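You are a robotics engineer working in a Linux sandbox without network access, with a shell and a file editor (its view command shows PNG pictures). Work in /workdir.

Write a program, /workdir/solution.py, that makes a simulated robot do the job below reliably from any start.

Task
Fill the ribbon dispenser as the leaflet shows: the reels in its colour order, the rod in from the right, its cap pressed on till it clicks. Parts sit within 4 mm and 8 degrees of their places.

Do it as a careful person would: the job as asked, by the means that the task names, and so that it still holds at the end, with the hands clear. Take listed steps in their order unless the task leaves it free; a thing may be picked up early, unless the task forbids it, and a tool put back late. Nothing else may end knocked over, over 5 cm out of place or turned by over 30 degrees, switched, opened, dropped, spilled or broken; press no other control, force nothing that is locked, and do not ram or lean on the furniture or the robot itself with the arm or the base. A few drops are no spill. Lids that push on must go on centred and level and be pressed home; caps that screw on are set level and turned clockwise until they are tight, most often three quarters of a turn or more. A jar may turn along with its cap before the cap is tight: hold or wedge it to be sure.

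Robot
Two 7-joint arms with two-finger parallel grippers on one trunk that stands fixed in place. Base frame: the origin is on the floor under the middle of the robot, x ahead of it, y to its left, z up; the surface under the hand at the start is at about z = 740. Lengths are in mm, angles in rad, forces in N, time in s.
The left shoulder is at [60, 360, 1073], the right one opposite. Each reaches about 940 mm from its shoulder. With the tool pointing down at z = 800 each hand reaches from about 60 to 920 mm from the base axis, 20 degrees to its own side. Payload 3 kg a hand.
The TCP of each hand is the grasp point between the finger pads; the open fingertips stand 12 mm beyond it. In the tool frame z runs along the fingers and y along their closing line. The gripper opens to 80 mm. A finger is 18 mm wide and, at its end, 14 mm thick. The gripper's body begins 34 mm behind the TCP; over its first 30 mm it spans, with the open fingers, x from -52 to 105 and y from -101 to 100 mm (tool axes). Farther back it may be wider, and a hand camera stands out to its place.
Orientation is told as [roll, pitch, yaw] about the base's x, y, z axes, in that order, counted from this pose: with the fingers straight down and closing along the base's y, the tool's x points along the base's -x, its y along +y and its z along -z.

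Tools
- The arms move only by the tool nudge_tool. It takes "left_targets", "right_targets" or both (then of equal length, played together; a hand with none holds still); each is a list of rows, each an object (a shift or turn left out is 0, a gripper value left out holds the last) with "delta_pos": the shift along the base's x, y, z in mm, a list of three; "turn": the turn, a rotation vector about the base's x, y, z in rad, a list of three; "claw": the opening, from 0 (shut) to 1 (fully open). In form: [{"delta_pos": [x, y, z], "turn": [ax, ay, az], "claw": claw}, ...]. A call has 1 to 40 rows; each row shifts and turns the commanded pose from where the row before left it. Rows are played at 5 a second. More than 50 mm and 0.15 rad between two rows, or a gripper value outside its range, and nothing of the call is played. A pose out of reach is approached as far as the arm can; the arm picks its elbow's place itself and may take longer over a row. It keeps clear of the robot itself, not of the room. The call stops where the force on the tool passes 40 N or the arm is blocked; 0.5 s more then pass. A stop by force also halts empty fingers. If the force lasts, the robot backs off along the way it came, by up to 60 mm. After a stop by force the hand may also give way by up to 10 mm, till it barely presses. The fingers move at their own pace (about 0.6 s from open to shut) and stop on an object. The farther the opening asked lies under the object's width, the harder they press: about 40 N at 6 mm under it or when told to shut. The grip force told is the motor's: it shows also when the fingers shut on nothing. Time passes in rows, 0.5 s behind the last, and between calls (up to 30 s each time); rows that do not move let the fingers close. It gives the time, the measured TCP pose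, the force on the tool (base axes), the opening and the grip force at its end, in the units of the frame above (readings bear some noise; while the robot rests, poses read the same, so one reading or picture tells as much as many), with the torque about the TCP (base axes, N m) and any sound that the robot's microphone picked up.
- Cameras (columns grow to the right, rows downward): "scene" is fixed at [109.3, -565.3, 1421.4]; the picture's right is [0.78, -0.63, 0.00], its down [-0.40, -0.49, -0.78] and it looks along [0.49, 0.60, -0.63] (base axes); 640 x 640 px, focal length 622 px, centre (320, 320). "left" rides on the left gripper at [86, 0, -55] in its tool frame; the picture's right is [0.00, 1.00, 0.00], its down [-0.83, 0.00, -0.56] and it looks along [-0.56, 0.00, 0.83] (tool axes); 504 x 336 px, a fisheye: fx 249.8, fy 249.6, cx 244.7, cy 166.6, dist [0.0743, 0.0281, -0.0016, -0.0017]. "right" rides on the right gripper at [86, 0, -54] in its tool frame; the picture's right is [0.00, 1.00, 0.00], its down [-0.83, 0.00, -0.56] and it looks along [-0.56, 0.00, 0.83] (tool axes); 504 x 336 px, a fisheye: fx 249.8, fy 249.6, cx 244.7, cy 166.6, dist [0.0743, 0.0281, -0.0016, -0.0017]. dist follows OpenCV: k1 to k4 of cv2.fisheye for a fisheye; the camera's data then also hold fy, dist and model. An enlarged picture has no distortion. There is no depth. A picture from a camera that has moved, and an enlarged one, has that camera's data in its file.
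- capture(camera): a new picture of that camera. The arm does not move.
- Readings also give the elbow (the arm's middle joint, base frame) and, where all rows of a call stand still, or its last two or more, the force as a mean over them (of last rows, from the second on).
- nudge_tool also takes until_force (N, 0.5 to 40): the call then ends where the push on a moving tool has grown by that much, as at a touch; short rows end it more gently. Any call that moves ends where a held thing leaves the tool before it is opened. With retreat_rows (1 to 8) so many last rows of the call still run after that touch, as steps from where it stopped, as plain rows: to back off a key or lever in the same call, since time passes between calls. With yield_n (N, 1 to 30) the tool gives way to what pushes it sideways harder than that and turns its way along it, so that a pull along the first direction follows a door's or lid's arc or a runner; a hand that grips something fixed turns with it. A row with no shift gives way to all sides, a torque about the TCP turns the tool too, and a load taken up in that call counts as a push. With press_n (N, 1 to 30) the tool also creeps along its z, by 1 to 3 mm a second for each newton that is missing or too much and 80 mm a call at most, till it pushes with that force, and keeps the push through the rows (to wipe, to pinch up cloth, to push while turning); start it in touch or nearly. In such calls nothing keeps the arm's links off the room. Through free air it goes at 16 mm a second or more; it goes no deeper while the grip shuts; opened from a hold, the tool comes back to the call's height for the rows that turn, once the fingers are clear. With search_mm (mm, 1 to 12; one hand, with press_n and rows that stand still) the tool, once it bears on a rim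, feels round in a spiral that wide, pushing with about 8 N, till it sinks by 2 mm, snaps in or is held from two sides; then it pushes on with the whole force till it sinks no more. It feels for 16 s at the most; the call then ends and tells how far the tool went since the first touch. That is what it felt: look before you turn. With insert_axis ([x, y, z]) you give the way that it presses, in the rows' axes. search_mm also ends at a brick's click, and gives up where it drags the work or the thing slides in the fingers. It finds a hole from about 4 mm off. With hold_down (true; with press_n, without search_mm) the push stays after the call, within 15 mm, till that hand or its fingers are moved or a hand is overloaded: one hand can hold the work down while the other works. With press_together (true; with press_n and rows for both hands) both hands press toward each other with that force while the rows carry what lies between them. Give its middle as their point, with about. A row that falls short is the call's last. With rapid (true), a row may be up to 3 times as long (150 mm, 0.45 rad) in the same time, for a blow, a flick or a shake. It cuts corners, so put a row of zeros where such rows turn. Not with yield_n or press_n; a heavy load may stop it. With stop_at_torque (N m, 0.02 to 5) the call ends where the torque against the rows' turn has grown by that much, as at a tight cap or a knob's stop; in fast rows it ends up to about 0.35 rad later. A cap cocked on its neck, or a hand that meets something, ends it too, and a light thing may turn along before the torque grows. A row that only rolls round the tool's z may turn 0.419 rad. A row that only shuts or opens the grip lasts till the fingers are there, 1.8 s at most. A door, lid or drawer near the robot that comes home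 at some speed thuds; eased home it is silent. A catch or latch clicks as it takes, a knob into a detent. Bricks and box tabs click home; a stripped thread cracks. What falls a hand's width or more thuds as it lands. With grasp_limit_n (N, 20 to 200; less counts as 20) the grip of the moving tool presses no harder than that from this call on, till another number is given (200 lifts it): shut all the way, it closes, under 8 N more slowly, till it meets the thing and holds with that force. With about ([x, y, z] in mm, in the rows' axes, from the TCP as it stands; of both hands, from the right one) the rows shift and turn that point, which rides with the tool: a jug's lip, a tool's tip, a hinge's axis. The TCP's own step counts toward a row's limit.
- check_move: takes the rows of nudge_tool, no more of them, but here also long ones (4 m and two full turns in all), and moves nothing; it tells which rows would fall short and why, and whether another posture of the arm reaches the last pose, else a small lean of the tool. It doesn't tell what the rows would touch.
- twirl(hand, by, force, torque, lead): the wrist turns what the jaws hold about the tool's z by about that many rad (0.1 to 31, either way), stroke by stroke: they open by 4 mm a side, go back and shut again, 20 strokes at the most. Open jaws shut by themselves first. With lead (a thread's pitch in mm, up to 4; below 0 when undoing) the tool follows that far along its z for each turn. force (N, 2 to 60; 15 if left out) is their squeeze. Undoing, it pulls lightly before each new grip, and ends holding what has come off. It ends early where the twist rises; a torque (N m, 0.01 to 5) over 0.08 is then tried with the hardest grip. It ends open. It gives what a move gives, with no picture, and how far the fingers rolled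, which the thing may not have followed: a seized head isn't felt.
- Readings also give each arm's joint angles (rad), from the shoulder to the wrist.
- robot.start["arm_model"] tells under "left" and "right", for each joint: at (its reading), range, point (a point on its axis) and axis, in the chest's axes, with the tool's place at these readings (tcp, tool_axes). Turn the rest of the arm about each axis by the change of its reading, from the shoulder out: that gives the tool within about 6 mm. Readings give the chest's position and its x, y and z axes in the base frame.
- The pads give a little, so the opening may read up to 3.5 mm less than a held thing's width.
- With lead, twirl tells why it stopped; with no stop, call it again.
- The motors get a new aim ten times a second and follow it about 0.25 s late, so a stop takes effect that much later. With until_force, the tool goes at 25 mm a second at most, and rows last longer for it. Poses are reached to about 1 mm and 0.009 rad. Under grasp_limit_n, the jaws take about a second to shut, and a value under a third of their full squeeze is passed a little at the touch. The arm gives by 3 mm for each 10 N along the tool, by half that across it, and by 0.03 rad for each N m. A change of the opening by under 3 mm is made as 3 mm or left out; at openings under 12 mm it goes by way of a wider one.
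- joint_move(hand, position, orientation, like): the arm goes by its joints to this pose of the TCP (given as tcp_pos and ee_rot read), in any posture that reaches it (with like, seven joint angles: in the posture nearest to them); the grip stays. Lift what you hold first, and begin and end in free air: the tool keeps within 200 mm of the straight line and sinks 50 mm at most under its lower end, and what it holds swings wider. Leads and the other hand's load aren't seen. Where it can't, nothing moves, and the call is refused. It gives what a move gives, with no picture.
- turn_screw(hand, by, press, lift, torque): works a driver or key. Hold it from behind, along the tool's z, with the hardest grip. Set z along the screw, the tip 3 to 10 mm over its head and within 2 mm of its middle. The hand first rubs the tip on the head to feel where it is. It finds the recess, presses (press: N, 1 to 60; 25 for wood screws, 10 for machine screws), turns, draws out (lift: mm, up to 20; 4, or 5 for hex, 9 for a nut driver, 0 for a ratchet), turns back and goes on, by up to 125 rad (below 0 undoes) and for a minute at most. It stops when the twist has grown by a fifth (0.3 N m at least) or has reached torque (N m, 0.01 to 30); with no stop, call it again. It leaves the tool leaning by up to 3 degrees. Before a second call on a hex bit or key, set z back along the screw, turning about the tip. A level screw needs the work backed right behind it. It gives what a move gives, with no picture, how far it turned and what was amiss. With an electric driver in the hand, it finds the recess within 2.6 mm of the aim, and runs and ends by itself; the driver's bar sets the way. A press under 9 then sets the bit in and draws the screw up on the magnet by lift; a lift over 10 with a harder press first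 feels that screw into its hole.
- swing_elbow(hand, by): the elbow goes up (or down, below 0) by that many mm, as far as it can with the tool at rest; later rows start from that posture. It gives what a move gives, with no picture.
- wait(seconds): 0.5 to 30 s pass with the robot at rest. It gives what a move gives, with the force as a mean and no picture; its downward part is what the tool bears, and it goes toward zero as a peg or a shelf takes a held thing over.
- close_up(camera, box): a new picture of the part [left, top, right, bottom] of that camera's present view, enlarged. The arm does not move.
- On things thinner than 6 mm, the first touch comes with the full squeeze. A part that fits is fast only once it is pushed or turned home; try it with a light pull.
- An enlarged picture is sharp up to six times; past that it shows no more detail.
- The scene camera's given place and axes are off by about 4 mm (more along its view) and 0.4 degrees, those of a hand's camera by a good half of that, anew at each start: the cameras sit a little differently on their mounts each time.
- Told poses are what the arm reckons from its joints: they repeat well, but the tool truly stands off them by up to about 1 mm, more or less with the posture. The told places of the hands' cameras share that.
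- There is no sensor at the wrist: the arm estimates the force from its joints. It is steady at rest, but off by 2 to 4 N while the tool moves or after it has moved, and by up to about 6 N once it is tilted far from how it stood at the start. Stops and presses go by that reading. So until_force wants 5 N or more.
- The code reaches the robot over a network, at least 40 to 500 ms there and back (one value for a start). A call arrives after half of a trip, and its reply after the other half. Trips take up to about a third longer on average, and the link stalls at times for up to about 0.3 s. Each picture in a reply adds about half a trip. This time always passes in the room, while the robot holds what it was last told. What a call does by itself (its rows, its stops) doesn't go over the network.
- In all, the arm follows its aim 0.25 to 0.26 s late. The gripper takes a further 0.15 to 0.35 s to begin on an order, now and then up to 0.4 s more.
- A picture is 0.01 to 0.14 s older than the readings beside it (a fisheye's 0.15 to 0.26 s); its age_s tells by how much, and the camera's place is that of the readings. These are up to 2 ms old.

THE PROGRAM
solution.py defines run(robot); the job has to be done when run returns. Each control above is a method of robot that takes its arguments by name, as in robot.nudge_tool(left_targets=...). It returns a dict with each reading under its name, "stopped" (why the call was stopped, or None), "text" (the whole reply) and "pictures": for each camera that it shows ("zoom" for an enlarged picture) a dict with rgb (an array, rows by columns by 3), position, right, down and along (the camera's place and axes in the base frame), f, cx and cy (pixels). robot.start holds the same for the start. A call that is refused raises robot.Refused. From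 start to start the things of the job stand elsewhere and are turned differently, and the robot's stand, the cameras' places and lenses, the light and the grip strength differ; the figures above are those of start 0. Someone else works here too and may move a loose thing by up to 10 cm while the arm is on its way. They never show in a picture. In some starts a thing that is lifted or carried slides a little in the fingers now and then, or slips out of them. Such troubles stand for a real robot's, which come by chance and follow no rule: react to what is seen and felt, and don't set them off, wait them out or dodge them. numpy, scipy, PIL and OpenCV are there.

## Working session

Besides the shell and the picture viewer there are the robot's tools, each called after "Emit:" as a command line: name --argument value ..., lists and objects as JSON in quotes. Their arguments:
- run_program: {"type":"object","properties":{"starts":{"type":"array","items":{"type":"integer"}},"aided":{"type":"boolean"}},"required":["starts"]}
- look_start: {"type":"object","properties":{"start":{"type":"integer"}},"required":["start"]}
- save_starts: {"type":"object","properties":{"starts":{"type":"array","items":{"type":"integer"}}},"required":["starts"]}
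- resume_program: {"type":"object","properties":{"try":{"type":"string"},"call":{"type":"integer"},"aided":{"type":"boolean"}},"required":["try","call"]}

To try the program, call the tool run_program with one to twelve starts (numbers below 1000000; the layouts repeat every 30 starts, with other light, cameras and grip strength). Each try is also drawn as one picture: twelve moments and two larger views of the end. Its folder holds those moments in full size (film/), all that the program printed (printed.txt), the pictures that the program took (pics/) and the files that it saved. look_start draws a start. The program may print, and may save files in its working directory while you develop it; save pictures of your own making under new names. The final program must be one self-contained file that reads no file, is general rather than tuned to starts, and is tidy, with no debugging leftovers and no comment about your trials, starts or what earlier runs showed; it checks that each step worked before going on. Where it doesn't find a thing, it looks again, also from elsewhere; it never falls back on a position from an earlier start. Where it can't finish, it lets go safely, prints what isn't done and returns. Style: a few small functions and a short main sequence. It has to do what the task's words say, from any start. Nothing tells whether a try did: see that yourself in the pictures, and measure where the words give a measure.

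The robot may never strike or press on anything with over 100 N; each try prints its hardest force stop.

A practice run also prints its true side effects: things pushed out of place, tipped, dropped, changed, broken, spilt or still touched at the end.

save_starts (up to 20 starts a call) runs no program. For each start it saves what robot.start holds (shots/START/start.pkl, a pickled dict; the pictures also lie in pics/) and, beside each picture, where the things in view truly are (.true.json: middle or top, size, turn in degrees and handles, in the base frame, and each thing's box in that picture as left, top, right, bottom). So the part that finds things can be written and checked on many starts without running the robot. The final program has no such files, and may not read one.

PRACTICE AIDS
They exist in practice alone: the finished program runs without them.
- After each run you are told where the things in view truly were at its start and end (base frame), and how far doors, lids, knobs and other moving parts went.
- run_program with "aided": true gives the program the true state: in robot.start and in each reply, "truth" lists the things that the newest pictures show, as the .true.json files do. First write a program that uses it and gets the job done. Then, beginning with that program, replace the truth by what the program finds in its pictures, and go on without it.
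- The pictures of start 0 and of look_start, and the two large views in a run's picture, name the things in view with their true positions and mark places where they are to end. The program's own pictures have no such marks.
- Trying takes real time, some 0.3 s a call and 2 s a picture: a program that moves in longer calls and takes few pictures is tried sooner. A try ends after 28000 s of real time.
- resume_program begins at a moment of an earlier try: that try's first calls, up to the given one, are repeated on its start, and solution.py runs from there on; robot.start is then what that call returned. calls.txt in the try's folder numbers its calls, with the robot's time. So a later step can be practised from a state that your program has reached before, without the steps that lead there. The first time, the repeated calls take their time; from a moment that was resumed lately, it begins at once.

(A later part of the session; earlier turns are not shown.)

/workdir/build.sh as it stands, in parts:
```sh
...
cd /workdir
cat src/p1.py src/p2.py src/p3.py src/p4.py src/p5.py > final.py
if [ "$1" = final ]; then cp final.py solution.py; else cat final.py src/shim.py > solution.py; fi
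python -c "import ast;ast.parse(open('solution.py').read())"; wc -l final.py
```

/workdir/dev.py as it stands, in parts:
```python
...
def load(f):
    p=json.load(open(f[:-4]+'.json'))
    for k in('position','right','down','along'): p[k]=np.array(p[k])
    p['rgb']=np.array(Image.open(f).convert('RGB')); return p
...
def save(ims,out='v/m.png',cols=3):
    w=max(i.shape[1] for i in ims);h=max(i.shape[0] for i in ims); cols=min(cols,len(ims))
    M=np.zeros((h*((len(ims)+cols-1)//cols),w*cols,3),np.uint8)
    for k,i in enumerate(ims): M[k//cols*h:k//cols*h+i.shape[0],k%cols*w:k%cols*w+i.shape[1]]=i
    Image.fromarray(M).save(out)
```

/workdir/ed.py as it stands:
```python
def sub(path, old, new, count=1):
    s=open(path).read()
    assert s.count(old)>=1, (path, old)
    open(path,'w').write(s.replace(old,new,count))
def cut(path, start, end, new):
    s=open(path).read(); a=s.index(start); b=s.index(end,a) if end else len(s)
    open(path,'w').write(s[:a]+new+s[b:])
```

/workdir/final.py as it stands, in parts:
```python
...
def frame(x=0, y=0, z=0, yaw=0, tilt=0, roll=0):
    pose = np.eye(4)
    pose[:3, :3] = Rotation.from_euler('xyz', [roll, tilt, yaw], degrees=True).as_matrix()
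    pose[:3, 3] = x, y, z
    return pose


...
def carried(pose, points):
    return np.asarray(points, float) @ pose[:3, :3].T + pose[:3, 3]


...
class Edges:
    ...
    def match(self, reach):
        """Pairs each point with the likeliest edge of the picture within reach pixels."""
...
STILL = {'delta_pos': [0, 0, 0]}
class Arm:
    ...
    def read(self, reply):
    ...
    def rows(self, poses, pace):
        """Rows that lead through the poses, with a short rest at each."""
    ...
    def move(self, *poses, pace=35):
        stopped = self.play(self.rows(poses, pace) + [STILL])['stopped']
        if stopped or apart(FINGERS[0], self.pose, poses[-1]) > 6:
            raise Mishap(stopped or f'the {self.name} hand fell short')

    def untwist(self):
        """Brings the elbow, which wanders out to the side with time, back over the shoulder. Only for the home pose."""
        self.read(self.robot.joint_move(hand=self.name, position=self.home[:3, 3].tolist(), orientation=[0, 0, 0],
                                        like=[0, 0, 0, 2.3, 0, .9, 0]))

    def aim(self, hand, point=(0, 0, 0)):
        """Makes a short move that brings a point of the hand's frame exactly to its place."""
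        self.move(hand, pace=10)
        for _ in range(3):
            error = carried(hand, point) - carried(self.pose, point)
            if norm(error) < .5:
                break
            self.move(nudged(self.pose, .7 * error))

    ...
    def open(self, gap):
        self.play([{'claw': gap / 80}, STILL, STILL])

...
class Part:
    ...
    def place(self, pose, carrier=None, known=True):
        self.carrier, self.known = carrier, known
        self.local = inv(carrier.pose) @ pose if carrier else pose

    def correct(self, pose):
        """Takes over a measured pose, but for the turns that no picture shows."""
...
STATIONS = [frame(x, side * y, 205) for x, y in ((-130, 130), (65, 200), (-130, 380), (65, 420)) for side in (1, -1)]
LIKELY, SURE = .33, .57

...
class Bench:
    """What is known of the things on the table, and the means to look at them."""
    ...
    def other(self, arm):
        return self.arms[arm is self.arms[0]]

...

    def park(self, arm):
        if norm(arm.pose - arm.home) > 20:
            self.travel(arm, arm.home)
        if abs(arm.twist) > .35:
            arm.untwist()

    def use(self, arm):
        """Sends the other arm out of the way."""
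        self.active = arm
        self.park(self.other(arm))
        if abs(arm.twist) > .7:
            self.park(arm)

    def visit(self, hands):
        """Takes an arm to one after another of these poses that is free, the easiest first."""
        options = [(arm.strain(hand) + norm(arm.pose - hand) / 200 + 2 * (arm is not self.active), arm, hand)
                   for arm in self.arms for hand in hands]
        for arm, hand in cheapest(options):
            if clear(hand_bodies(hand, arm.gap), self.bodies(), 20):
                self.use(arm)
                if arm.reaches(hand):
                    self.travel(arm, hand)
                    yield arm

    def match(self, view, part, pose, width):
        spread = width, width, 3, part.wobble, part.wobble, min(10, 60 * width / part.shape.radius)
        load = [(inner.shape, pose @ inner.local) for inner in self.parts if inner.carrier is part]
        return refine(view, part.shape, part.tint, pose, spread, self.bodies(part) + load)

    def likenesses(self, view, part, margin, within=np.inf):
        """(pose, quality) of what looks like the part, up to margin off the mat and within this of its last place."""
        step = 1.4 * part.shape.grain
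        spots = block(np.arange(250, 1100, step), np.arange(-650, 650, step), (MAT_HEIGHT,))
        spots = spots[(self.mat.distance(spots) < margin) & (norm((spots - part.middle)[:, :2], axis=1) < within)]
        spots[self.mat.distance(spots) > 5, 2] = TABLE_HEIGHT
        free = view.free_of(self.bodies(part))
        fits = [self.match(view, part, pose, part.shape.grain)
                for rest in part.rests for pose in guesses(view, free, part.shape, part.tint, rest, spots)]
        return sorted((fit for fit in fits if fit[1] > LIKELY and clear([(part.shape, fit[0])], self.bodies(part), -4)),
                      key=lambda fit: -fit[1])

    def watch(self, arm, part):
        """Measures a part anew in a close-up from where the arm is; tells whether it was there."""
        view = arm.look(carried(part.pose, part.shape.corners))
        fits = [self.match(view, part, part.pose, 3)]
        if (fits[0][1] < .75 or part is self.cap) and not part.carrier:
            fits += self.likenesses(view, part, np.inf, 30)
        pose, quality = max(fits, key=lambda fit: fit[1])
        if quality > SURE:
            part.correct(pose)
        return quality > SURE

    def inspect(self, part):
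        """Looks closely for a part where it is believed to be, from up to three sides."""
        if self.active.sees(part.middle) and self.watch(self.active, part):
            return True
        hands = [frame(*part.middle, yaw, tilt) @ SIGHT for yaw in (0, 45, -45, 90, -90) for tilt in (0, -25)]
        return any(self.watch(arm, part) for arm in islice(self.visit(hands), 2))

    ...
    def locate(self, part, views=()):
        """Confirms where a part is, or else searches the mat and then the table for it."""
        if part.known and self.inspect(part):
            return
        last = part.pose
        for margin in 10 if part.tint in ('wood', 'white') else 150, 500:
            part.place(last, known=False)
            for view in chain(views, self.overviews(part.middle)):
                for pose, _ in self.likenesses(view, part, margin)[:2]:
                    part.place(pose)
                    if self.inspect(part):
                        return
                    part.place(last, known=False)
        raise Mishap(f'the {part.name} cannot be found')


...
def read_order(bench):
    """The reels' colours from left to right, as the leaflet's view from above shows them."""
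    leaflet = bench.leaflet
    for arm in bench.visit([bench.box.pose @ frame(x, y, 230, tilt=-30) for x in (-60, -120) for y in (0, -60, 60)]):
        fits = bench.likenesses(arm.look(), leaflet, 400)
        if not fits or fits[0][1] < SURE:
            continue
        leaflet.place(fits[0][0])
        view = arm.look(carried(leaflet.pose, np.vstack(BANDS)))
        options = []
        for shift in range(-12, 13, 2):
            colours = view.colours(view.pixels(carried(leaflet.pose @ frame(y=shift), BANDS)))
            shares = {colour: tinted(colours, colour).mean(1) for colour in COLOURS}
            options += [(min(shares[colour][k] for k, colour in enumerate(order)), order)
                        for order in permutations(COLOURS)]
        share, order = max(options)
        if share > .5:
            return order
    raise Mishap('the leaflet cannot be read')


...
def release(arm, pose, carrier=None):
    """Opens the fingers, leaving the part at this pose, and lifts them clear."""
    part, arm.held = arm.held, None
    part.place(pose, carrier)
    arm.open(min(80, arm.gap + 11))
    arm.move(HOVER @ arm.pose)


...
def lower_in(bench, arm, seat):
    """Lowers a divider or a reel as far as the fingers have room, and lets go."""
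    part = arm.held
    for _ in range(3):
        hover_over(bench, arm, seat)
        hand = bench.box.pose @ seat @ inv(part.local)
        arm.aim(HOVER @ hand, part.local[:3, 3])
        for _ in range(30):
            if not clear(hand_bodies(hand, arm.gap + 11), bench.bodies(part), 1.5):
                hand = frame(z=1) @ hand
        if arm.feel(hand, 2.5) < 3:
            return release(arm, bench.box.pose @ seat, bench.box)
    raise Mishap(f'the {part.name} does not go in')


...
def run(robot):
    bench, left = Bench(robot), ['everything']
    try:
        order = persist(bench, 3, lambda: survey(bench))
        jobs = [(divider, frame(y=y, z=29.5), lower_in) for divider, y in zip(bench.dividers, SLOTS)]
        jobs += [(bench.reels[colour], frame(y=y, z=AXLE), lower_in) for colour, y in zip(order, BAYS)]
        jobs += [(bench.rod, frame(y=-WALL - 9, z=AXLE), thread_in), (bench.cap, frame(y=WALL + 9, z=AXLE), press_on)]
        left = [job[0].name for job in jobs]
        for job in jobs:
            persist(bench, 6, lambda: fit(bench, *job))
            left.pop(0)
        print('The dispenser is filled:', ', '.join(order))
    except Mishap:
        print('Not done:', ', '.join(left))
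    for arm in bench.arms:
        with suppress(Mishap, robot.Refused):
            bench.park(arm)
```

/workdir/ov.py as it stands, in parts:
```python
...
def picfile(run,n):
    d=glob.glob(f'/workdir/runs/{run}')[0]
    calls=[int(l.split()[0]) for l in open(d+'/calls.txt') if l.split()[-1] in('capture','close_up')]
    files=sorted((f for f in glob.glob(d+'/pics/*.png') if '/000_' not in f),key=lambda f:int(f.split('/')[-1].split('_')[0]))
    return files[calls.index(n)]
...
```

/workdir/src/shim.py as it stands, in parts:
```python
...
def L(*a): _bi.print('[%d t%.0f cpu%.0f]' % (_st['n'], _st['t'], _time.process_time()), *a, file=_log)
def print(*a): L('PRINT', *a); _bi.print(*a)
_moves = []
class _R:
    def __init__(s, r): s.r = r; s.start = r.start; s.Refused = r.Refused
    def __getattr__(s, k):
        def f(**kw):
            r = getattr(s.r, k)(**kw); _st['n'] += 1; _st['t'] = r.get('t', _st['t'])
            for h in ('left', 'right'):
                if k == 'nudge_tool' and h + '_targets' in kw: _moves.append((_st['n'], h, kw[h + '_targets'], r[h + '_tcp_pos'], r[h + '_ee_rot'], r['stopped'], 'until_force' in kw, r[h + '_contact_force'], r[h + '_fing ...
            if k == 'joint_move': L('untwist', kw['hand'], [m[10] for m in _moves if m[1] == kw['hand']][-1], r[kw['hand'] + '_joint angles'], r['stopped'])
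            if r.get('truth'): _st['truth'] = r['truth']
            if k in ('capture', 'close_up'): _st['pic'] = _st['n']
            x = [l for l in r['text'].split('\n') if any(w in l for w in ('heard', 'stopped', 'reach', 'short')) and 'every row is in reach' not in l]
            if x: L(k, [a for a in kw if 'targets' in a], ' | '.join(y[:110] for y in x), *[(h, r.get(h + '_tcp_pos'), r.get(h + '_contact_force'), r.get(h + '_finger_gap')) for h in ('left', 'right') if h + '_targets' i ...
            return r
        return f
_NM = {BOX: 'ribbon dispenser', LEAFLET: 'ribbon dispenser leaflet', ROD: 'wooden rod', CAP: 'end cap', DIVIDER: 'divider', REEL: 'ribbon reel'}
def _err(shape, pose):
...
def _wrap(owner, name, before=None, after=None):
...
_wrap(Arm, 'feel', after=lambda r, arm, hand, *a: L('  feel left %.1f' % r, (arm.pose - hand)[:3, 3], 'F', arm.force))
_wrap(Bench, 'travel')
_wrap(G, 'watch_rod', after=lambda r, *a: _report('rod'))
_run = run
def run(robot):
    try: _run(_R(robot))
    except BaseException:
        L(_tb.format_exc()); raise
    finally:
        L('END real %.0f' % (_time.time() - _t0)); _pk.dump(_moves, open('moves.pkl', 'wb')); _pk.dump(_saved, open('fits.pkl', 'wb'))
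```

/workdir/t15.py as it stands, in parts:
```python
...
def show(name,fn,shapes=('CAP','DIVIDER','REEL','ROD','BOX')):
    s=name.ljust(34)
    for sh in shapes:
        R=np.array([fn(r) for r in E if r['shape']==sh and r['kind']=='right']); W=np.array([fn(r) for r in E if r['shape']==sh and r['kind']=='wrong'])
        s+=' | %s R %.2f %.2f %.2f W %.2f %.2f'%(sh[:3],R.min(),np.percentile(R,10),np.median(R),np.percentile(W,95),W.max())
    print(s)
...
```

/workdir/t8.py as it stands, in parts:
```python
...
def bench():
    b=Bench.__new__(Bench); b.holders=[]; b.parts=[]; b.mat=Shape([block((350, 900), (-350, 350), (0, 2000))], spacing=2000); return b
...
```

```bash
cd /workdir && python - <<'E'
from ed import *
cut('src/p3.py','    def untwist(self):','    def aim(self','''    def go_home(self):
        """Rises and swings home joint by joint, which also brings a strayed elbow back over the shoulder."""
        self.move(frame(z=max(0, self.home[2, 3] - self.pose[2, 3])) @ self.pose)
        self.read(self.robot.joint_move(hand=self.name, position=self.home[:3, 3].tolist(), orientation=[0, 0, 0],
                                        like=[0, 0, 0, 2.3, 0, .9, 0]))

''')
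cut('src/p4.py','    def park(self, arm):','    def visit(self','''    def use(self, arm):
        """Sends the other arm out of the way."""
        self.active, other = arm, self.other(arm)
        if norm(other.pose - other.home) > 20:
            other.go_home()
        if abs(arm.twist) > .7:
            arm.go_home()

''')
sub('src/p4.py','LIKELY, SURE = .33, .57','POSSIBLE, LIKELY, SURE = .33, .57, .72')
sub('src/p4.py','fit[1] > LIKELY','fit[1] > POSSIBLE')
cut('src/p4.py','        fits = [self.match(view, part, part.pose, 3)]','    def inspect','''        pose, quality = self.match(view, part, part.pose, 3)
        fits = [(pose, quality + (.25 if part.carrier else .15 * part.known))]
        if fits[0][1] < .9 + .1 * (not part.known) and not part.carrier:
            fits += self.likenesses(view, part, np.inf, 30)
        pose, quality = max(fits, key=lambda fit: fit[1])
        if quality > SURE:
            part.correct(pose)
        return quality > SURE

''')
sub('src/p4.py','islice(self.visit(hands), 2))','islice(self.visit(hands), 3 if part.known else 2))')
sub('src/p4.py','''                    part.place(pose)
                    if self.inspect(part):''','''                    part.place(pose, known=False)
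                    if self.inspect(part):''')
sub('src/p4.py','''            if quality > SURE:
                sightings''','''            if quality > LIKELY:
                sightings''')
sub('src/p4.py','fits[0][1] < SURE:','fits[0][1] < LIKELY:')
sub('src/p5.py','''    if quality > SURE:
        rod.correct''','''    if quality > LIKELY:
        rod.correct''')
sub('src/p5.py','''            return release(arm, bench.box.pose @ seat, bench.box)
''','''            release(arm, bench.box.pose @ seat, bench.box)
            return arm.move(frame(y=-35) @ arm.pose)  # Seen edge-on, its depth would hardly show.
''')
sub('src/p5.py','bench.park(arm)','arm.go_home()')
# shim: injected slips
sub('src/shim.py','''        def f(**kw):
            r = getattr''','''        def f(**kw):
            b = _st['bench']
            if k == 'nudge_tool' and b and _st.get('travel'):
                for arm in b.arms:
                    p = arm.held; key = arm.name + '_targets'
                    if p and key in kw and not getattr(p, 'dropped', 0) and len(kw[key]) > 7 and _rng.random() < INJECT.get(p.name.split()[-1] + ('' if p.name[-4:] != 'reel' or arm.gap < 30 else 'flat'), 0):
                        p.dropped = 1; rows = kw[key]; i = _rng.integers(2, len(rows) - 2)
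                        r = s.r.nudge_tool(**{key: rows[:i] + [dict(rows[i], claw=min(1, (arm.gap + 8) / 80))] + rows[i + 1:i + 3]}); _st['n'] += 1
                        L('INJECT', p.name, 'row', i, 'of', len(rows), 'hand in box frame', carried(inv(b.box.pose), r[arm.name + '_tcp_pos']), [l for l in r['text'].split('\\n') if 'heard' in l])
                        kw = {key: [{'claw': 0}] + 4 * [STILL]}
            r = getattr''')
sub('src/shim.py','_moves = []\n','_moves = []; _rng = np.random.default_rng(int(_time.time() * 1e6) % 2**31)\n')
sub('src/shim.py',"_wrap(Bench, 'travel')\n","""_travel = Bench.travel
def _travel2(*a):
    _st['travel'] = 1
    try: return _travel(*a)
    finally: _st['travel'] = 0
Bench.travel = _travel2
_fit0 = fit
def fit(bench, part, *a):
    if STOP and STOP in part.name: raise KeyboardInterrupt
    return _fit0(bench, part, *a)
""")
sub('src/shim.py',"    except BaseException:","    except KeyboardInterrupt: pass\n    except BaseException:")
sub('build.sh','cat final.py src/shim.py','cat final.py src/conf.py src/shim.py')
E
cat > src/conf.py <<'E'

INJECT = {'divider': .6}; STOP = 'reel'
E
./build.sh
```

```text
1108 final.py
```

Emit:
run_program --starts '[2,5,11,13,14,15]' --aided true

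```text
start 2: the program ran to its end; ended at 2526 s after 1390 calls; force stops 0; side effects: none; picture: runs/017_start2/film.png
truly, at the start (base frame, mm): divider middle [535.0, 305.0, 771.0], turned -90.0 degrees; divider middle [535.0, 263.0, 771.0], turned -90.0 degrees; divider middle [535.0, 221.0, 771.0], turned -90.0 degrees; divider middle [535.0, 179.0, 771.0], turned -90.0 degrees; ribbon reel middle [735.0, -245.0, 758.0], turned -90.0 degrees; ribbon reel middle [727.0, 281.0, 758.0], turned 73.0 degrees; ribbon reel middle [654.0, 373.0, 758.0], turned 113.0 degrees; ribbon reel middle [699.0, -160.0, 758.0], turned 178.0 degrees; ribbon reel middle [747.0, 369.0, 758.0], turned 18.0 degrees; wooden rod middle [535.0, -173.0, 764.0], turned -86.0 degrees; end cap middle [598.0, 140.0, 757.0], turned -74.0 degrees; ribbon dispenser board middle [620.0, 25.0, 752.0], turned -90.0 degrees; ribbon dispenser middle [660.0, 25.0, 775.0], turned -90.0 degrees
truly, at the end (base frame, mm): divider middle [661.0, 66.0, 777.0], turned -90.0 degrees; divider middle [661.0, 10.0, 777.0], turned -90.0 degrees; divider middle [661.0, 38.0, 777.0], turned -90.0 degrees; divider middle [660.0, -17.0, 777.0], turned -90.0 degrees; ribbon reel middle [735.0, -245.0, 758.0], turned -90.0 degrees; ribbon reel middle [727.0, 281.0, 758.0], turned 73.0 degrees; ribbon reel middle [654.0, 373.0, 758.0], turned 113.0 degrees; ribbon reel middle [699.0, -160.0, 758.0], turned 178.0 degrees; ribbon reel middle [747.0, 369.0, 758.0], turned 18.0 degrees; wooden rod middle [535.0, -173.0, 764.0], turned -84.0 degrees; end cap middle [598.0, 140.0, 757.0], turned -74.0 degrees
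Mishap: the divider slipped from the fingers
Mishap: the divider slipped from the fingers
Mishap: the divider cannot be found
Mishap: the divider cannot be found
Mishap: the divider cannot be found
Mishap: the divider cannot be found
Mishap: the divider cannot be found
Not done: divider, red reel, yellow reel, green reel, blue reel, pink reel, rod, cap

start 5: the program ran to its end; ended at 564 s after 318 calls; force stops 0; side effects: none; picture: runs/017_start5/film.png
truly, at the start (base frame, mm): divider middle [385.0, 355.0, 771.0], turned -90.0 degrees; divider middle [385.0, 313.0, 771.0], turned -90.0 degrees; divider middle [385.0, 271.0, 771.0], turned -90.0 degrees; divider middle [385.0, 229.0, 771.0], turned -90.0 degrees; ribbon reel middle [585.0, -195.0, 758.0], turned -90.0 degrees; ribbon reel middle [612.0, 143.0, 758.0], turned -179.0 degrees; ribbon reel middle [478.0, 224.0, 758.0], turned -121.0 degrees; ribbon reel middle [611.0, -119.0, 758.0], turned -95.0 degrees; ribbon reel middle [575.0, 345.0, 758.0], turned -90.0 degrees; wooden rod middle [385.0, -123.0, 764.0], turned -85.0 degrees; end cap middle [377.0, 7.0, 757.0], turned 145.0 degrees; ribbon dispenser middle [510.0, 75.0, 775.0], turned -90.0 degrees; ribbon dispenser board middle [470.0, 75.0, 752.0], turned -90.0 degrees; ribbon dispenser leaflet middle [785.0, 32.0, 873.0], turned -89.0 degrees
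truly, at the end (base frame, mm): divider middle [513.0, 117.0, 777.0], turned -89.0 degrees; divider middle [513.0, 62.0, 777.0], turned -89.0 degrees; divider middle [513.0, 89.0, 777.0], turned -89.0 degrees; divider middle [513.0, 34.0, 777.0], turned 90.0 degrees; ribbon reel middle [585.0, -195.0, 758.0], turned -90.0 degrees; ribbon reel middle [612.0, 143.0, 758.0], turned -179.0 degrees; ribbon reel middle [478.0, 224.0, 758.0], turned -121.0 degrees; ribbon reel middle [611.0, -119.0, 758.0], turned -95.0 degrees; ribbon reel middle [575.0, 345.0, 758.0], turned -90.0 degrees; wooden rod middle [385.0, -123.0, 764.0], turned -83.0 degrees; end cap middle [377.0, 7.0, 757.0], turned 145.0 degrees; ribbon dispenser middle [513.0, 76.0, 775.0], turned -89.0 degrees; ribbon dispenser board middle [470.0, 75.0, 752.0], turned -90.0 degrees; ribbon dispenser leaflet middle [785.0, 32.0, 873.0], turned -89.0 degrees
Mishap: the divider slipped from the fingers
Mishap: the divider slipped from the fingers
Mishap: the divider slipped from the fingers

start 11: the program ran to its end; ended at 2098 s after 1159 calls; force stops 0; side effects: none; picture: runs/017_start11/film.png
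truly, at the start (base frame, mm): divider middle [435.0, 355.0, 771.0], turned -90.0 degrees; divider middle [435.0, 313.0, 771.0], turned -90.0 degrees; divider middle [435.0, 271.0, 771.0], turned -90.0 degrees; divider middle [435.0, 229.0, 771.0], turned -90.0 degrees; ribbon reel middle [612.0, -177.0, 758.0], turned -13.0 degrees; ribbon reel middle [588.0, 233.0, 758.0], turned 75.0 degrees; ribbon reel middle [554.0, 368.0, 758.0], turned -74.0 degrees; ribbon reel middle [627.0, -88.0, 758.0], turned 61.0 degrees; ribbon reel middle [642.0, 367.0, 758.0], turned 89.0 degrees; wooden rod middle [435.0, -123.0, 764.0], turned -86.0 degrees; end cap middle [437.0, 23.0, 757.0], turned -91.0 degrees; ribbon dispenser middle [560.0, 75.0, 775.0], turned -90.0 degrees; ribbon dispenser board middle [520.0, 75.0, 752.0], turned -90.0 degrees; ribbon dispenser leaflet middle [839.0, 64.0, 873.0], turned -88.0 degrees
truly, at the end (base frame, mm): divider middle [562.0, 117.0, 777.0], turned -90.0 degrees; divider middle [561.0, 89.0, 777.0], turned -90.0 degrees; divider middle [550.0, 95.0, 791.0], turned -90.0 degrees; divider middle [435.0, 229.0, 771.0], turned -90.0 degrees; ribbon reel middle [612.0, -177.0, 758.0], turned -13.0 degrees; ribbon reel middle [588.0, 233.0, 758.0], turned 74.0 degrees; ribbon reel middle [554.0, 368.0, 758.0], turned -74.0 degrees; ribbon reel middle [627.0, -88.0, 758.0], turned 61.0 degrees; ribbon reel middle [642.0, 367.0, 758.0], turned 88.0 degrees; wooden rod middle [435.0, -123.0, 764.0], turned -85.0 degrees; end cap middle [437.0, 23.0, 757.0], turned -91.0 degrees
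Mishap: the divider slipped from the fingers
Mishap: the divider slipped from the fingers
Mishap: the divider cannot be found
Mishap: the divider cannot be found
Mishap: the divider cannot be found
Mishap: the divider cannot be found
Mishap: the divider cannot be found
Not done: divider, divider, red reel, yellow reel, green reel, blue reel, pink reel, rod, cap

start 13: the program ran to its end; ended at 2379 s after 1404 calls; force stops 0; side effects: none; picture: runs/017_start13/film.png
truly, at the start (base frame, mm): divider middle [535.0, 305.0, 771.0], turned -90.0 degrees; divider middle [535.0, 263.0, 771.0], turned -90.0 degrees; divider middle [535.0, 221.0, 771.0], turned -90.0 degrees; divider middle [535.0, 179.0, 771.0], turned -90.0 degrees; ribbon reel middle [735.0, -245.0, 758.0], turned -90.0 degrees; ribbon reel middle [756.0, 191.0, 758.0], turned 171.0 degrees; ribbon reel middle [635.0, 285.0, 758.0], turned -90.0 degrees; ribbon reel middle [740.0, -165.0, 758.0], turned 81.0 degrees; ribbon reel middle [739.0, 354.0, 758.0], turned -56.0 degrees; wooden rod middle [535.0, -173.0, 764.0], turned -86.0 degrees; end cap middle [479.0, 60.0, 757.0], turned 27.0 degrees; ribbon dispenser board middle [620.0, 25.0, 752.0], turned -90.0 degrees; ribbon dispenser middle [660.0, 25.0, 775.0], turned -90.0 degrees
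truly, at the end (base frame, mm): divider middle [654.0, 66.0, 792.0], turned -90.0 degrees; divider middle [535.0, 263.0, 771.0], turned -90.0 degrees; divider middle [535.0, 221.0, 771.0], turned -90.0 degrees; divider middle [535.0, 179.0, 771.0], turned -90.0 degrees; ribbon reel middle [735.0, -245.0, 758.0], turned -90.0 degrees; ribbon reel middle [756.0, 191.0, 758.0], turned 171.0 degrees; ribbon reel middle [635.0, 285.0, 758.0], turned -90.0 degrees; ribbon reel middle [740.0, -165.0, 758.0], turned 81.0 degrees; ribbon reel middle [739.0, 354.0, 758.0], turned -56.0 degrees; wooden rod middle [535.0, -173.0, 764.0], turned -85.0 degrees; end cap middle [479.0, 60.0, 757.0], turned 28.0 degrees
Mishap: the divider slipped from the fingers
Mishap: the divider cannot be found
Mishap: the divider cannot be found
Mishap: the divider cannot be found
Mishap: the divider cannot be found
Mishap: the divider cannot be found
Not done: divider, divider, divider, divider, red reel, yellow reel, green reel, blue reel, pink reel, rod, cap

start 14: the program ran to its end; ended at 233 s after 137 calls; force stops 0; side effects: none; picture: runs/017_start14/film.png
truly, at the start (base frame, mm): divider middle [385.0, 355.0, 771.0], turned -90.0 degrees; divider middle [385.0, 313.0, 771.0], turned -90.0 degrees; divider middle [385.0, 271.0, 771.0], turned -90.0 degrees; divider middle [385.0, 229.0, 771.0], turned -90.0 degrees; ribbon reel middle [585.0, -195.0, 758.0], turned -90.0 degrees; ribbon reel middle [580.0, 228.0, 758.0], turned 8.0 degrees; ribbon reel middle [470.0, 423.0, 758.0], turned 140.0 degrees; ribbon reel middle [557.0, -53.0, 758.0], turned 87.0 degrees; ribbon reel middle [604.0, 419.0, 758.0], turned -115.0 degrees; wooden rod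 middle [385.0, -123.0, 764.0], turned -86.0 degrees; end cap middle [364.0, 87.0, 757.0], turned -166.0 degrees; ribbon dispenser middle [510.0, 75.0, 775.0], turned -90.0 degrees; ribbon dispenser leaflet middle [776.0, 15.0, 873.0], turned -97.0 degrees; ribbon dispenser board middle [470.0, 75.0, 752.0], turned -90.0 degrees
truly, at the end (base frame, mm): divider middle [385.0, 355.0, 771.0], turned -90.0 degrees; divider middle [385.0, 313.0, 771.0], turned -90.0 degrees; divider middle [510.0, 116.0, 777.0], turned -90.0 degrees; divider middle [385.0, 229.0, 771.0], turned -90.0 degrees; ribbon reel middle [585.0, -195.0, 758.0], turned -90.0 degrees; ribbon reel middle [580.0, 228.0, 758.0], turned 8.0 degrees; ribbon reel middle [470.0, 423.0, 758.0], turned 140.0 degrees; ribbon reel middle [557.0, -53.0, 758.0], turned 87.0 degrees; ribbon reel middle [604.0, 419.0, 758.0], turned -115.0 degrees; wooden rod middle [385.0, -123.0, 764.0], turned -85.0 degrees; end cap middle [364.0, 87.0, 757.0], turned -166.0 degrees
Mishap: there is no way to take the divider
Mishap: there is no way to take the divider
Mishap: there is no way to take the divider
Mishap: there is no way to take the divider
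Mishap: there is no way to take the divider
Mishap: there is no way to take the divider
Not done: divider, divider, divider, red reel, yellow reel, green reel, blue reel, pink reel, rod, cap

start 15: the program ran to its end; ended at 2034 s after 1130 calls; force stops 0; side effects: none; picture: runs/017_start15/film.png
truly, at the start (base frame, mm): divider middle [435.0, 205.0, 771.0], turned -90.0 degrees; divider middle [435.0, 163.0, 771.0], turned -90.0 degrees; divider middle [435.0, 121.0, 771.0], turned -90.0 degrees; divider middle [435.0, 79.0, 771.0], turned -90.0 degrees; ribbon reel middle [742.0, -304.0, 750.0], turned 119.0 degrees; ribbon reel middle [625.0, 95.0, 758.0], turned -90.0 degrees; ribbon reel middle [544.0, 193.0, 758.0], turned 73.0 degrees; ribbon reel middle [597.0, -232.0, 758.0], turned 116.0 degrees; ribbon reel middle [632.0, 248.0, 758.0], turned -96.0 degrees; wooden rod middle [435.0, -273.0, 764.0], turned -87.0 degrees; end cap middle [423.0, -23.0, 757.0], turned -166.0 degrees; ribbon dispenser middle [560.0, -75.0, 775.0], turned -90.0 degrees; ribbon dispenser board middle [520.0, -75.0, 752.0], turned -90.0 degrees; ribbon dispenser leaflet middle [835.0, -13.0, 873.0], turned -88.0 degrees
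truly, at the end (base frame, mm): divider middle [560.0, -33.0, 777.0], turned -90.0 degrees; divider middle [435.0, 163.0, 771.0], turned -90.0 degrees; divider middle [554.0, -81.0, 768.0], turned 180.0 degrees; divider middle [435.0, 79.0, 771.0], turned -90.0 degrees; ribbon reel middle [742.0, -304.0, 750.0], turned 119.0 degrees; ribbon reel middle [625.0, 95.0, 758.0], turned -90.0 degrees; ribbon reel middle [544.0, 193.0, 758.0], turned 73.0 degrees; ribbon reel middle [597.0, -232.0, 758.0], turned 116.0 degrees; ribbon reel middle [632.0, 248.0, 758.0], turned -96.0 degrees; wooden rod middle [435.0, -273.0, 764.0], turned -86.0 degrees; end cap middle [423.0, -23.0, 757.0], turned -166.0 degrees
Mishap: the divider slipped from the fingers
Mishap: the divider slipped from the fingers
Mishap: the divider cannot be found
Mishap: the divider cannot be found
Mishap: the divider cannot be found
Mishap: the divider cannot be found
Mishap: the left hand fell short
Not done: divider, divider, divider, red reel, yellow reel, green reel, blue reel, pink reel, rod, cap
```

```bash
cd /workdir; for s in 2 5 11 13 15; do echo == $s; grep -A3 INJECT runs/017_start$s/log.txt | grep -v "MISHAP\|PRINT" | cut -c1-200; done; echo == 14; grep -B12 -m1 "no way" runs/017_start14/log.txt | cut -c1-200
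```

```text
== 2
[157 t279 cpu25] INJECT divider row 2 of 16 hand in box frame [-99.1 181.  108.3] []
[158 t283 cpu25] locate divider
--
[201 t348 cpu27] INJECT divider row 10 of 14 hand in box frame [ -0.9 -41.5 108.7] []
[202 t354 cpu27] locate divider
== 5
[123 t215 cpu23] INJECT divider row 7 of 10 hand in box frame [-27.9 298.5  46. ] []
[124 t221 cpu23] locate divider
--
[221 t391 cpu27] INJECT divider row 4 of 10 hand in box frame [-31.7 277.9  65.8] []
[222 t396 cpu27] locate divider
--
[260 t458 cpu30] INJECT divider row 5 of 14 hand in box frame [-36.2  13.9 109.3] []
[261 t462 cpu30] locate divider
== 11
[145 t240 cpu24] INJECT divider row 3 of 15 hand in box frame [-79.  153.1 108.6] []
[146 t245 cpu24] locate divider
--
[198 t332 cpu28] INJECT divider row 9 of 15 hand in box frame [  0.  -13.8 109.5] []
[199 t337 cpu28] locate divider
== 13
[115 t194 cpu25] INJECT divider row 11 of 15 hand in box frame [  0.1  41.5 108.8] []
[116 t200 cpu25] locate divider
== 15
[128 t220 cpu25] INJECT divider row 2 of 15 hand in box frame [-93.5 219.4 108.4] []
[129 t225 cpu25] locate divider
--
[168 t281 cpu28] INJECT divider row 10 of 14 hand in box frame [  0.1  14.3 109. ] []
[169 t287 cpu28] locate divider
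== 14
[116 t196 cpu24] took divider gap 3.6 [384.  270.6 792.6  -0.   -0.3  -0.1]
[118 t199 cpu25] watch left ok pic 118 dispenser white q 0.92 at [510.1  74.6 748.2   0.   -0.    0. ] moved 0.7 err [ 0.  -0.4  0.2] (y-90.0 t0)
[119 t199 cpu25] hold pic 119 divider wood q 0.95 at [510.2 116.6 836.4  -0.3  -0.1   0.2] moved 0.5 err [-0.8 -0.4  0.4] (y-90.0 t0)
[119 t199 cpu25]   grip [-0.4  0.3 20.4 -0.  -0.1 -0.2] gap 3.6
[120 t201 cpu25]   aim [-0.3 -0.2 -0.2] [-0.4 -0.1  0.2]
[121 t206 cpu25]   feel left 0.0 [-0.3 -0.5  0.4] F [-1.  -0.2 -0.5]
[121 t206 cpu25] release [509.4 115.6 805.4   0.2  -0.2  -0.5] F [-1.  -0.2 -0.5]
[124 t211 cpu25] locate dispenser
[125 t211 cpu25] watch left ok pic 125 dispenser white q 0.92 at [510.3  73.7 748.2  -0.   -0.    0. ] moved 0.9 err [ 0.3 -1.3  0.2] (y-90.0 t0)
[125 t211 cpu25] locate divider
[126 t211 cpu25] watch left ok pic 126 divider wood q 0.90 at [509.2 114.6 779.1   0.3   0.5  -0. ] moved 1.9 err [-0.8 -1.4  2.1] (y-90.0 t0)
[126 t211 cpu25] SEATED divider [-1.2 40.9 30.9  0.4  0.5 -0. ] apart 1.9
[126 t211 cpu26] MISHAP in plan there is no way to take the divider
```

```bash
cd /workdir && grep -A70 -m1 INJECT runs/017_start5/log.txt | grep -v "MISHAP\|aim" | cut -c1-200
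```

```text
[123 t215 cpu23] INJECT divider row 7 of 10 hand in box frame [-27.9 298.5  46. ] []
[124 t221 cpu23] PRINT Mishap: the divider slipped from the fingers
[124 t221 cpu23] locate divider
[125 t221 cpu25] search pic 125 divider wood q 0.52 0.91 0.91 0.91 at [480.5 333.2 751.6   0.2  -0.1  90.3] moved 7.2 err [-0.5 -0.8  1.6] (y170.0 t90)
[126 t221 cpu25] watch left ok pic 126 divider wood q 0.91 0.91 0.91 0.91 at [480.5 333.4 751.5   0.2   0.   90. ] moved 9.4 err [-0.5 -0.6  1.5] (y170.0 t90)
[127 t221 cpu25] PLAN divider left hand [480.5 333.4 763.   90.2   0.    0. ] to [500.  360.  761.5 -30.   -0.    0. ] regrasp
[130 t230 cpu25] watch left ok pic 130 divider wood q 0.96 at [480.9 333.6 751.1   0.1  -0.1  90.2] moved 0.5 err [-0.1 -0.4  1.1] (y170.0 t90)
[134 t238 cpu25]   feel left 0.0 [-0.4  0.2 -0.2] F [-0.2  1.2  0.2]
[139 t245 cpu25] took divider gap 62.9 [480.5 333.3 762.3  90.2   0.2   0.3]
[141 t251 cpu25] hold pic 141 divider wood q 0.95 at [ 498.8  360.4  770.4 -120.    -0.2   90.3] moved 0.8 err [-1.2 -0.6  1.4] (y-101.0 t90)
[141 t251 cpu25]   grip [ -0.4  10.7  -0.5 -91.9  89.6 178.3] gap 62.9
[143 t257 cpu25] nudge_tool ['left_targets'] stopped in row 14 (left hand): the force on the tool changed by as much as was asked; the commanded pose now l ('left', [500.9, 360.5, 761.7], [-1.1, -0.3,
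[143 t257 cpu25]   feel left 6.0 [0.2 0.4 6. ] F [-1.1 -0.3  0.6]
[143 t257 cpu25] release [500.9 360.5 761.7 -30.    0.4   0.4] F [-1.1 -0.3  0.6]
[145 t260 cpu25] locate divider
[146 t260 cpu25] watch left ok pic 146 divider wood q 0.96 at [ 500.2  360.5  751.3 -120.     0.    90.3] moved 1.4 err [-0.8 -0.5  1.3] (y169.0 t90)
[147 t260 cpu26] PLAN divider left hand [497.6 362.  764.8 -30.  -28.    0. ] to [480.  373.5 774.5  90.   62.    0. ] regrasp
[150 t266 cpu26] watch left ok pic 150 divider wood q 0.96 at [ 500.4  360.   751.2 -120.     0.    90.2] moved 0.6 err [-0.6 -1.   1.2] (y169.0 t90)
[155 t275 cpu26]   feel left 0.0 [ 0.4  0.1 -0.5] F [-2.5 -1.4  0.7]
[157 t278 cpu26] took divider gap 62.7 [497.8 361.2 764.7 -30.3 -27.9   0.4]
[159 t285 cpu26] hold pic 159 divider wood q 0.95 at [478.8 359.7 792.1   0.2   0.    0.3] moved 1.7 err [-1.2 -1.3  1.1] (y-90.0 t0)
[159 t285 cpu26]   grip [ 0.7 15.1  2.3 89.5 62.2 -0.1] gap 62.7
[161 t291 cpu26] nudge_tool ['left_targets'] stopped in row 16 (left hand): the force on the tool changed by as much as was asked; the commanded pose now l ('left', [480.4, 375.1, 775.4], [-5.1, -0.5,
[161 t291 cpu26]   feel left 6.6 [-0.3 -0.   6.6] F [-5.1 -0.5  2.1]
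[161 t291 cpu26] release [480.4 375.1 775.4  89.1  62.2  -0.2] F [-5.1 -0.5  2.1]
[163 t294 cpu26] locate divider
[164 t294 cpu26] watch left ok pic 164 divider wood q 0.95 at [479.8 360.5 772.7  -0.2   0.1   0.1] moved 1.2 err [-1.2 -0.5  1.7] (y-90.0 t0)
[165 t294 cpu26] PLAN divider left hand [479.8 360.5 792.2  -0.2   0.1   0. ] to [509.9 116.8 797.    0.2  -0.    0. ] final
[168 t303 cpu26] watch left ok pic 168 divider wood q 0.94 at [479.7 360.4 773.2  -0.2  -0.2   0. ] moved 0.6 err [-1.3 -0.6  2.2] (y-90.0 t0)
[171 t309 cpu26]   feel left 0.0 [-0.4  0.2 -0.1] F [ 0.5 -1.4  0.7]
[175 t315 cpu26] took divider gap 3.6 [479.5 360.5 792.3   0.1  -0.5   0.1]
[177 t319 cpu26] watch left ok pic 177 dispenser white q 0.90 at [509.5  74.6 748.7  -0.1  -0.1   0. ] moved 1.1 err [-0.5 -0.4  0.7] (y-90.0 t0)
[178 t319 cpu26] hold pic 178 divider wood q 0.96 at [510.3 116.2 837.5   0.4   0.3   0.3] moved 0.5 err [-0.7 -0.8  1.5] (y-90.0 t1)
[178 t319 cpu26]   grip [-0.5  0.3 19.6 -0.  -0.4 -0.1] gap 3.6
[183 t330 cpu26]   feel left 0.0 [ 0.3  0.6 -0.9] F [-0.6  0.5  0.8]
[183 t330 cpu26] release [509.5 116.7 804.9  -0.1  -0.4  -0.1] F [-0.6  0.5  0.8]
[186 t335 cpu26] locate dispenser
[187 t335 cpu26] watch left ok pic 187 dispenser white q 0.86 at [509.7  75.3 748.6  -0.2  -0.1   0. ] moved 0.8 err [-0.3 -0.7  0.6] (y-90.0 t0)
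[187 t335 cpu26] locate divider
[188 t335 cpu26] watch left ok pic 188 divider wood q 0.90 at [508.6 116.3 779.9   0.1   0.6   0.1] moved 2.2 err [-2.4 -0.7  2.9] (y-90.0 t0)
[188 t335 cpu26] SEATED divider [-1.2 40.9 31.3  0.2  0.6  0.1] apart 2.2
[189 t335 cpu27] PLAN divider left hand [384.2 270.8 792.3   0.   -0.1   0. ] to [509.7  89.1 797.6  -0.2  -0.    0. ] final
[192 t341 cpu27] watch left ok pic 192 divider wood q 0.94 at [383.8 270.5 772.9  -0.   -0.2   0.1] moved 0.5 err [-1.2 -0.5  1.9] (y-90.0 t0)
[194 t346 cpu27]   feel left 0.0 [-0.1 -0.   0.3] F [ 0.4 -0.3  1. ]
[196 t350 cpu27] took divider gap 3.6 [383.7 270.6 792.7  -0.1  -0.2   0. ]
[198 t353 cpu27] watch left ok pic 198 dispenser white q 0.88 at [510.   75.3 748.7  -0.2  -0.1   0. ] moved 0.3 err [-0.  -0.7  0.7] (y-90.0 t0)
[199 t353 cpu27] hold pic 199 divider wood q 0.96 at [510.   89.2 837.4  -0.5   0.    0.3] moved 0.4 err [-1.  -0.8  1.4] (y-90.0 t0)
[199 t353 cpu27]   grip [-0.3  0.4 19.8 -0.  -0.  -0.1] gap 3.6
[201 t360 cpu27]   feel left 0.0 [ 0.4 -0.2 -0.7] F [-1.3  0.  -0.2]
[201 t360 cpu27] release [510.1  89.2 808.3  -0.1   0.   -0.3] F [-1.3  0.  -0.2]
[204 t365 cpu27] locate dispenser
[205 t365 cpu27] watch left ok pic 205 dispenser white q 0.89 at [510.7  75.4 748.7  -0.2  -0.1  -0. ] moved 0.8 err [-0.3 -0.6  0.7] (y-90.0 t0)
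[205 t365 cpu27] locate divider
[206 t365 cpu27] watch left ok pic 206 divider wood q 0.92 at [509.7  88.6 779.6   0.1   0.4   0.1] moved 1.8 err [-1.3 -0.4  2.6] (y-90.0 t0)
[206 t365 cpu27] SEATED divider [-1.  13.1 30.9  0.3  0.4  0.1] apart 1.8
[207 t365 cpu27] PLAN divider left hand [384.2 326.2 775.8  89.9  62.   -0.1] to [480.  353.5 774.5  90.   62.    0. ] regrasp
[210 t375 cpu27] watch left ok pic 210 divider wood q 0.96 at [384.2 312.5 773.2  -0.   -0.    0.1] moved 0.5 err [-0.8 -0.5  2.2] (y-90.0 t0)
[215 t384 cpu27]   feel left 0.0 [-0.7 -0.3  0.9] F [-3.5  0.   1. ]
```

```bash
cd /workdir && python - <<'E'
from ov import *
ims=[]
for run,n in (('017_start11',199),('017_start13',116),('017_start15',169),('017_start5',261)):
    d='runs/'+run
    caps=[int(l.split()[0]) for l in open(d+'/calls.txt') if l.split()[-1] in('capture',)]
    c=[c for c in caps if c>n]
    for k in c[:2]:
        im=load(picfile(run,k))['rgb']; ims.append(im)
    ims.append(cv2.resize(cv2.imread(sorted(glob.glob(d+'/film/*'))[-1])[...,::-1],(504,336)))
save(ims,'v/m.png',3)
E
ls runs/017_start11/film
```

```text
00_0s.png
01_51s.png
02_114s.png
03_193s.png
04_297s.png
05_464s.png
06_716s.png
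07_883s.png
08_1091s.png
09_1353s.png
10_1767s.png
11_2098s.png
```

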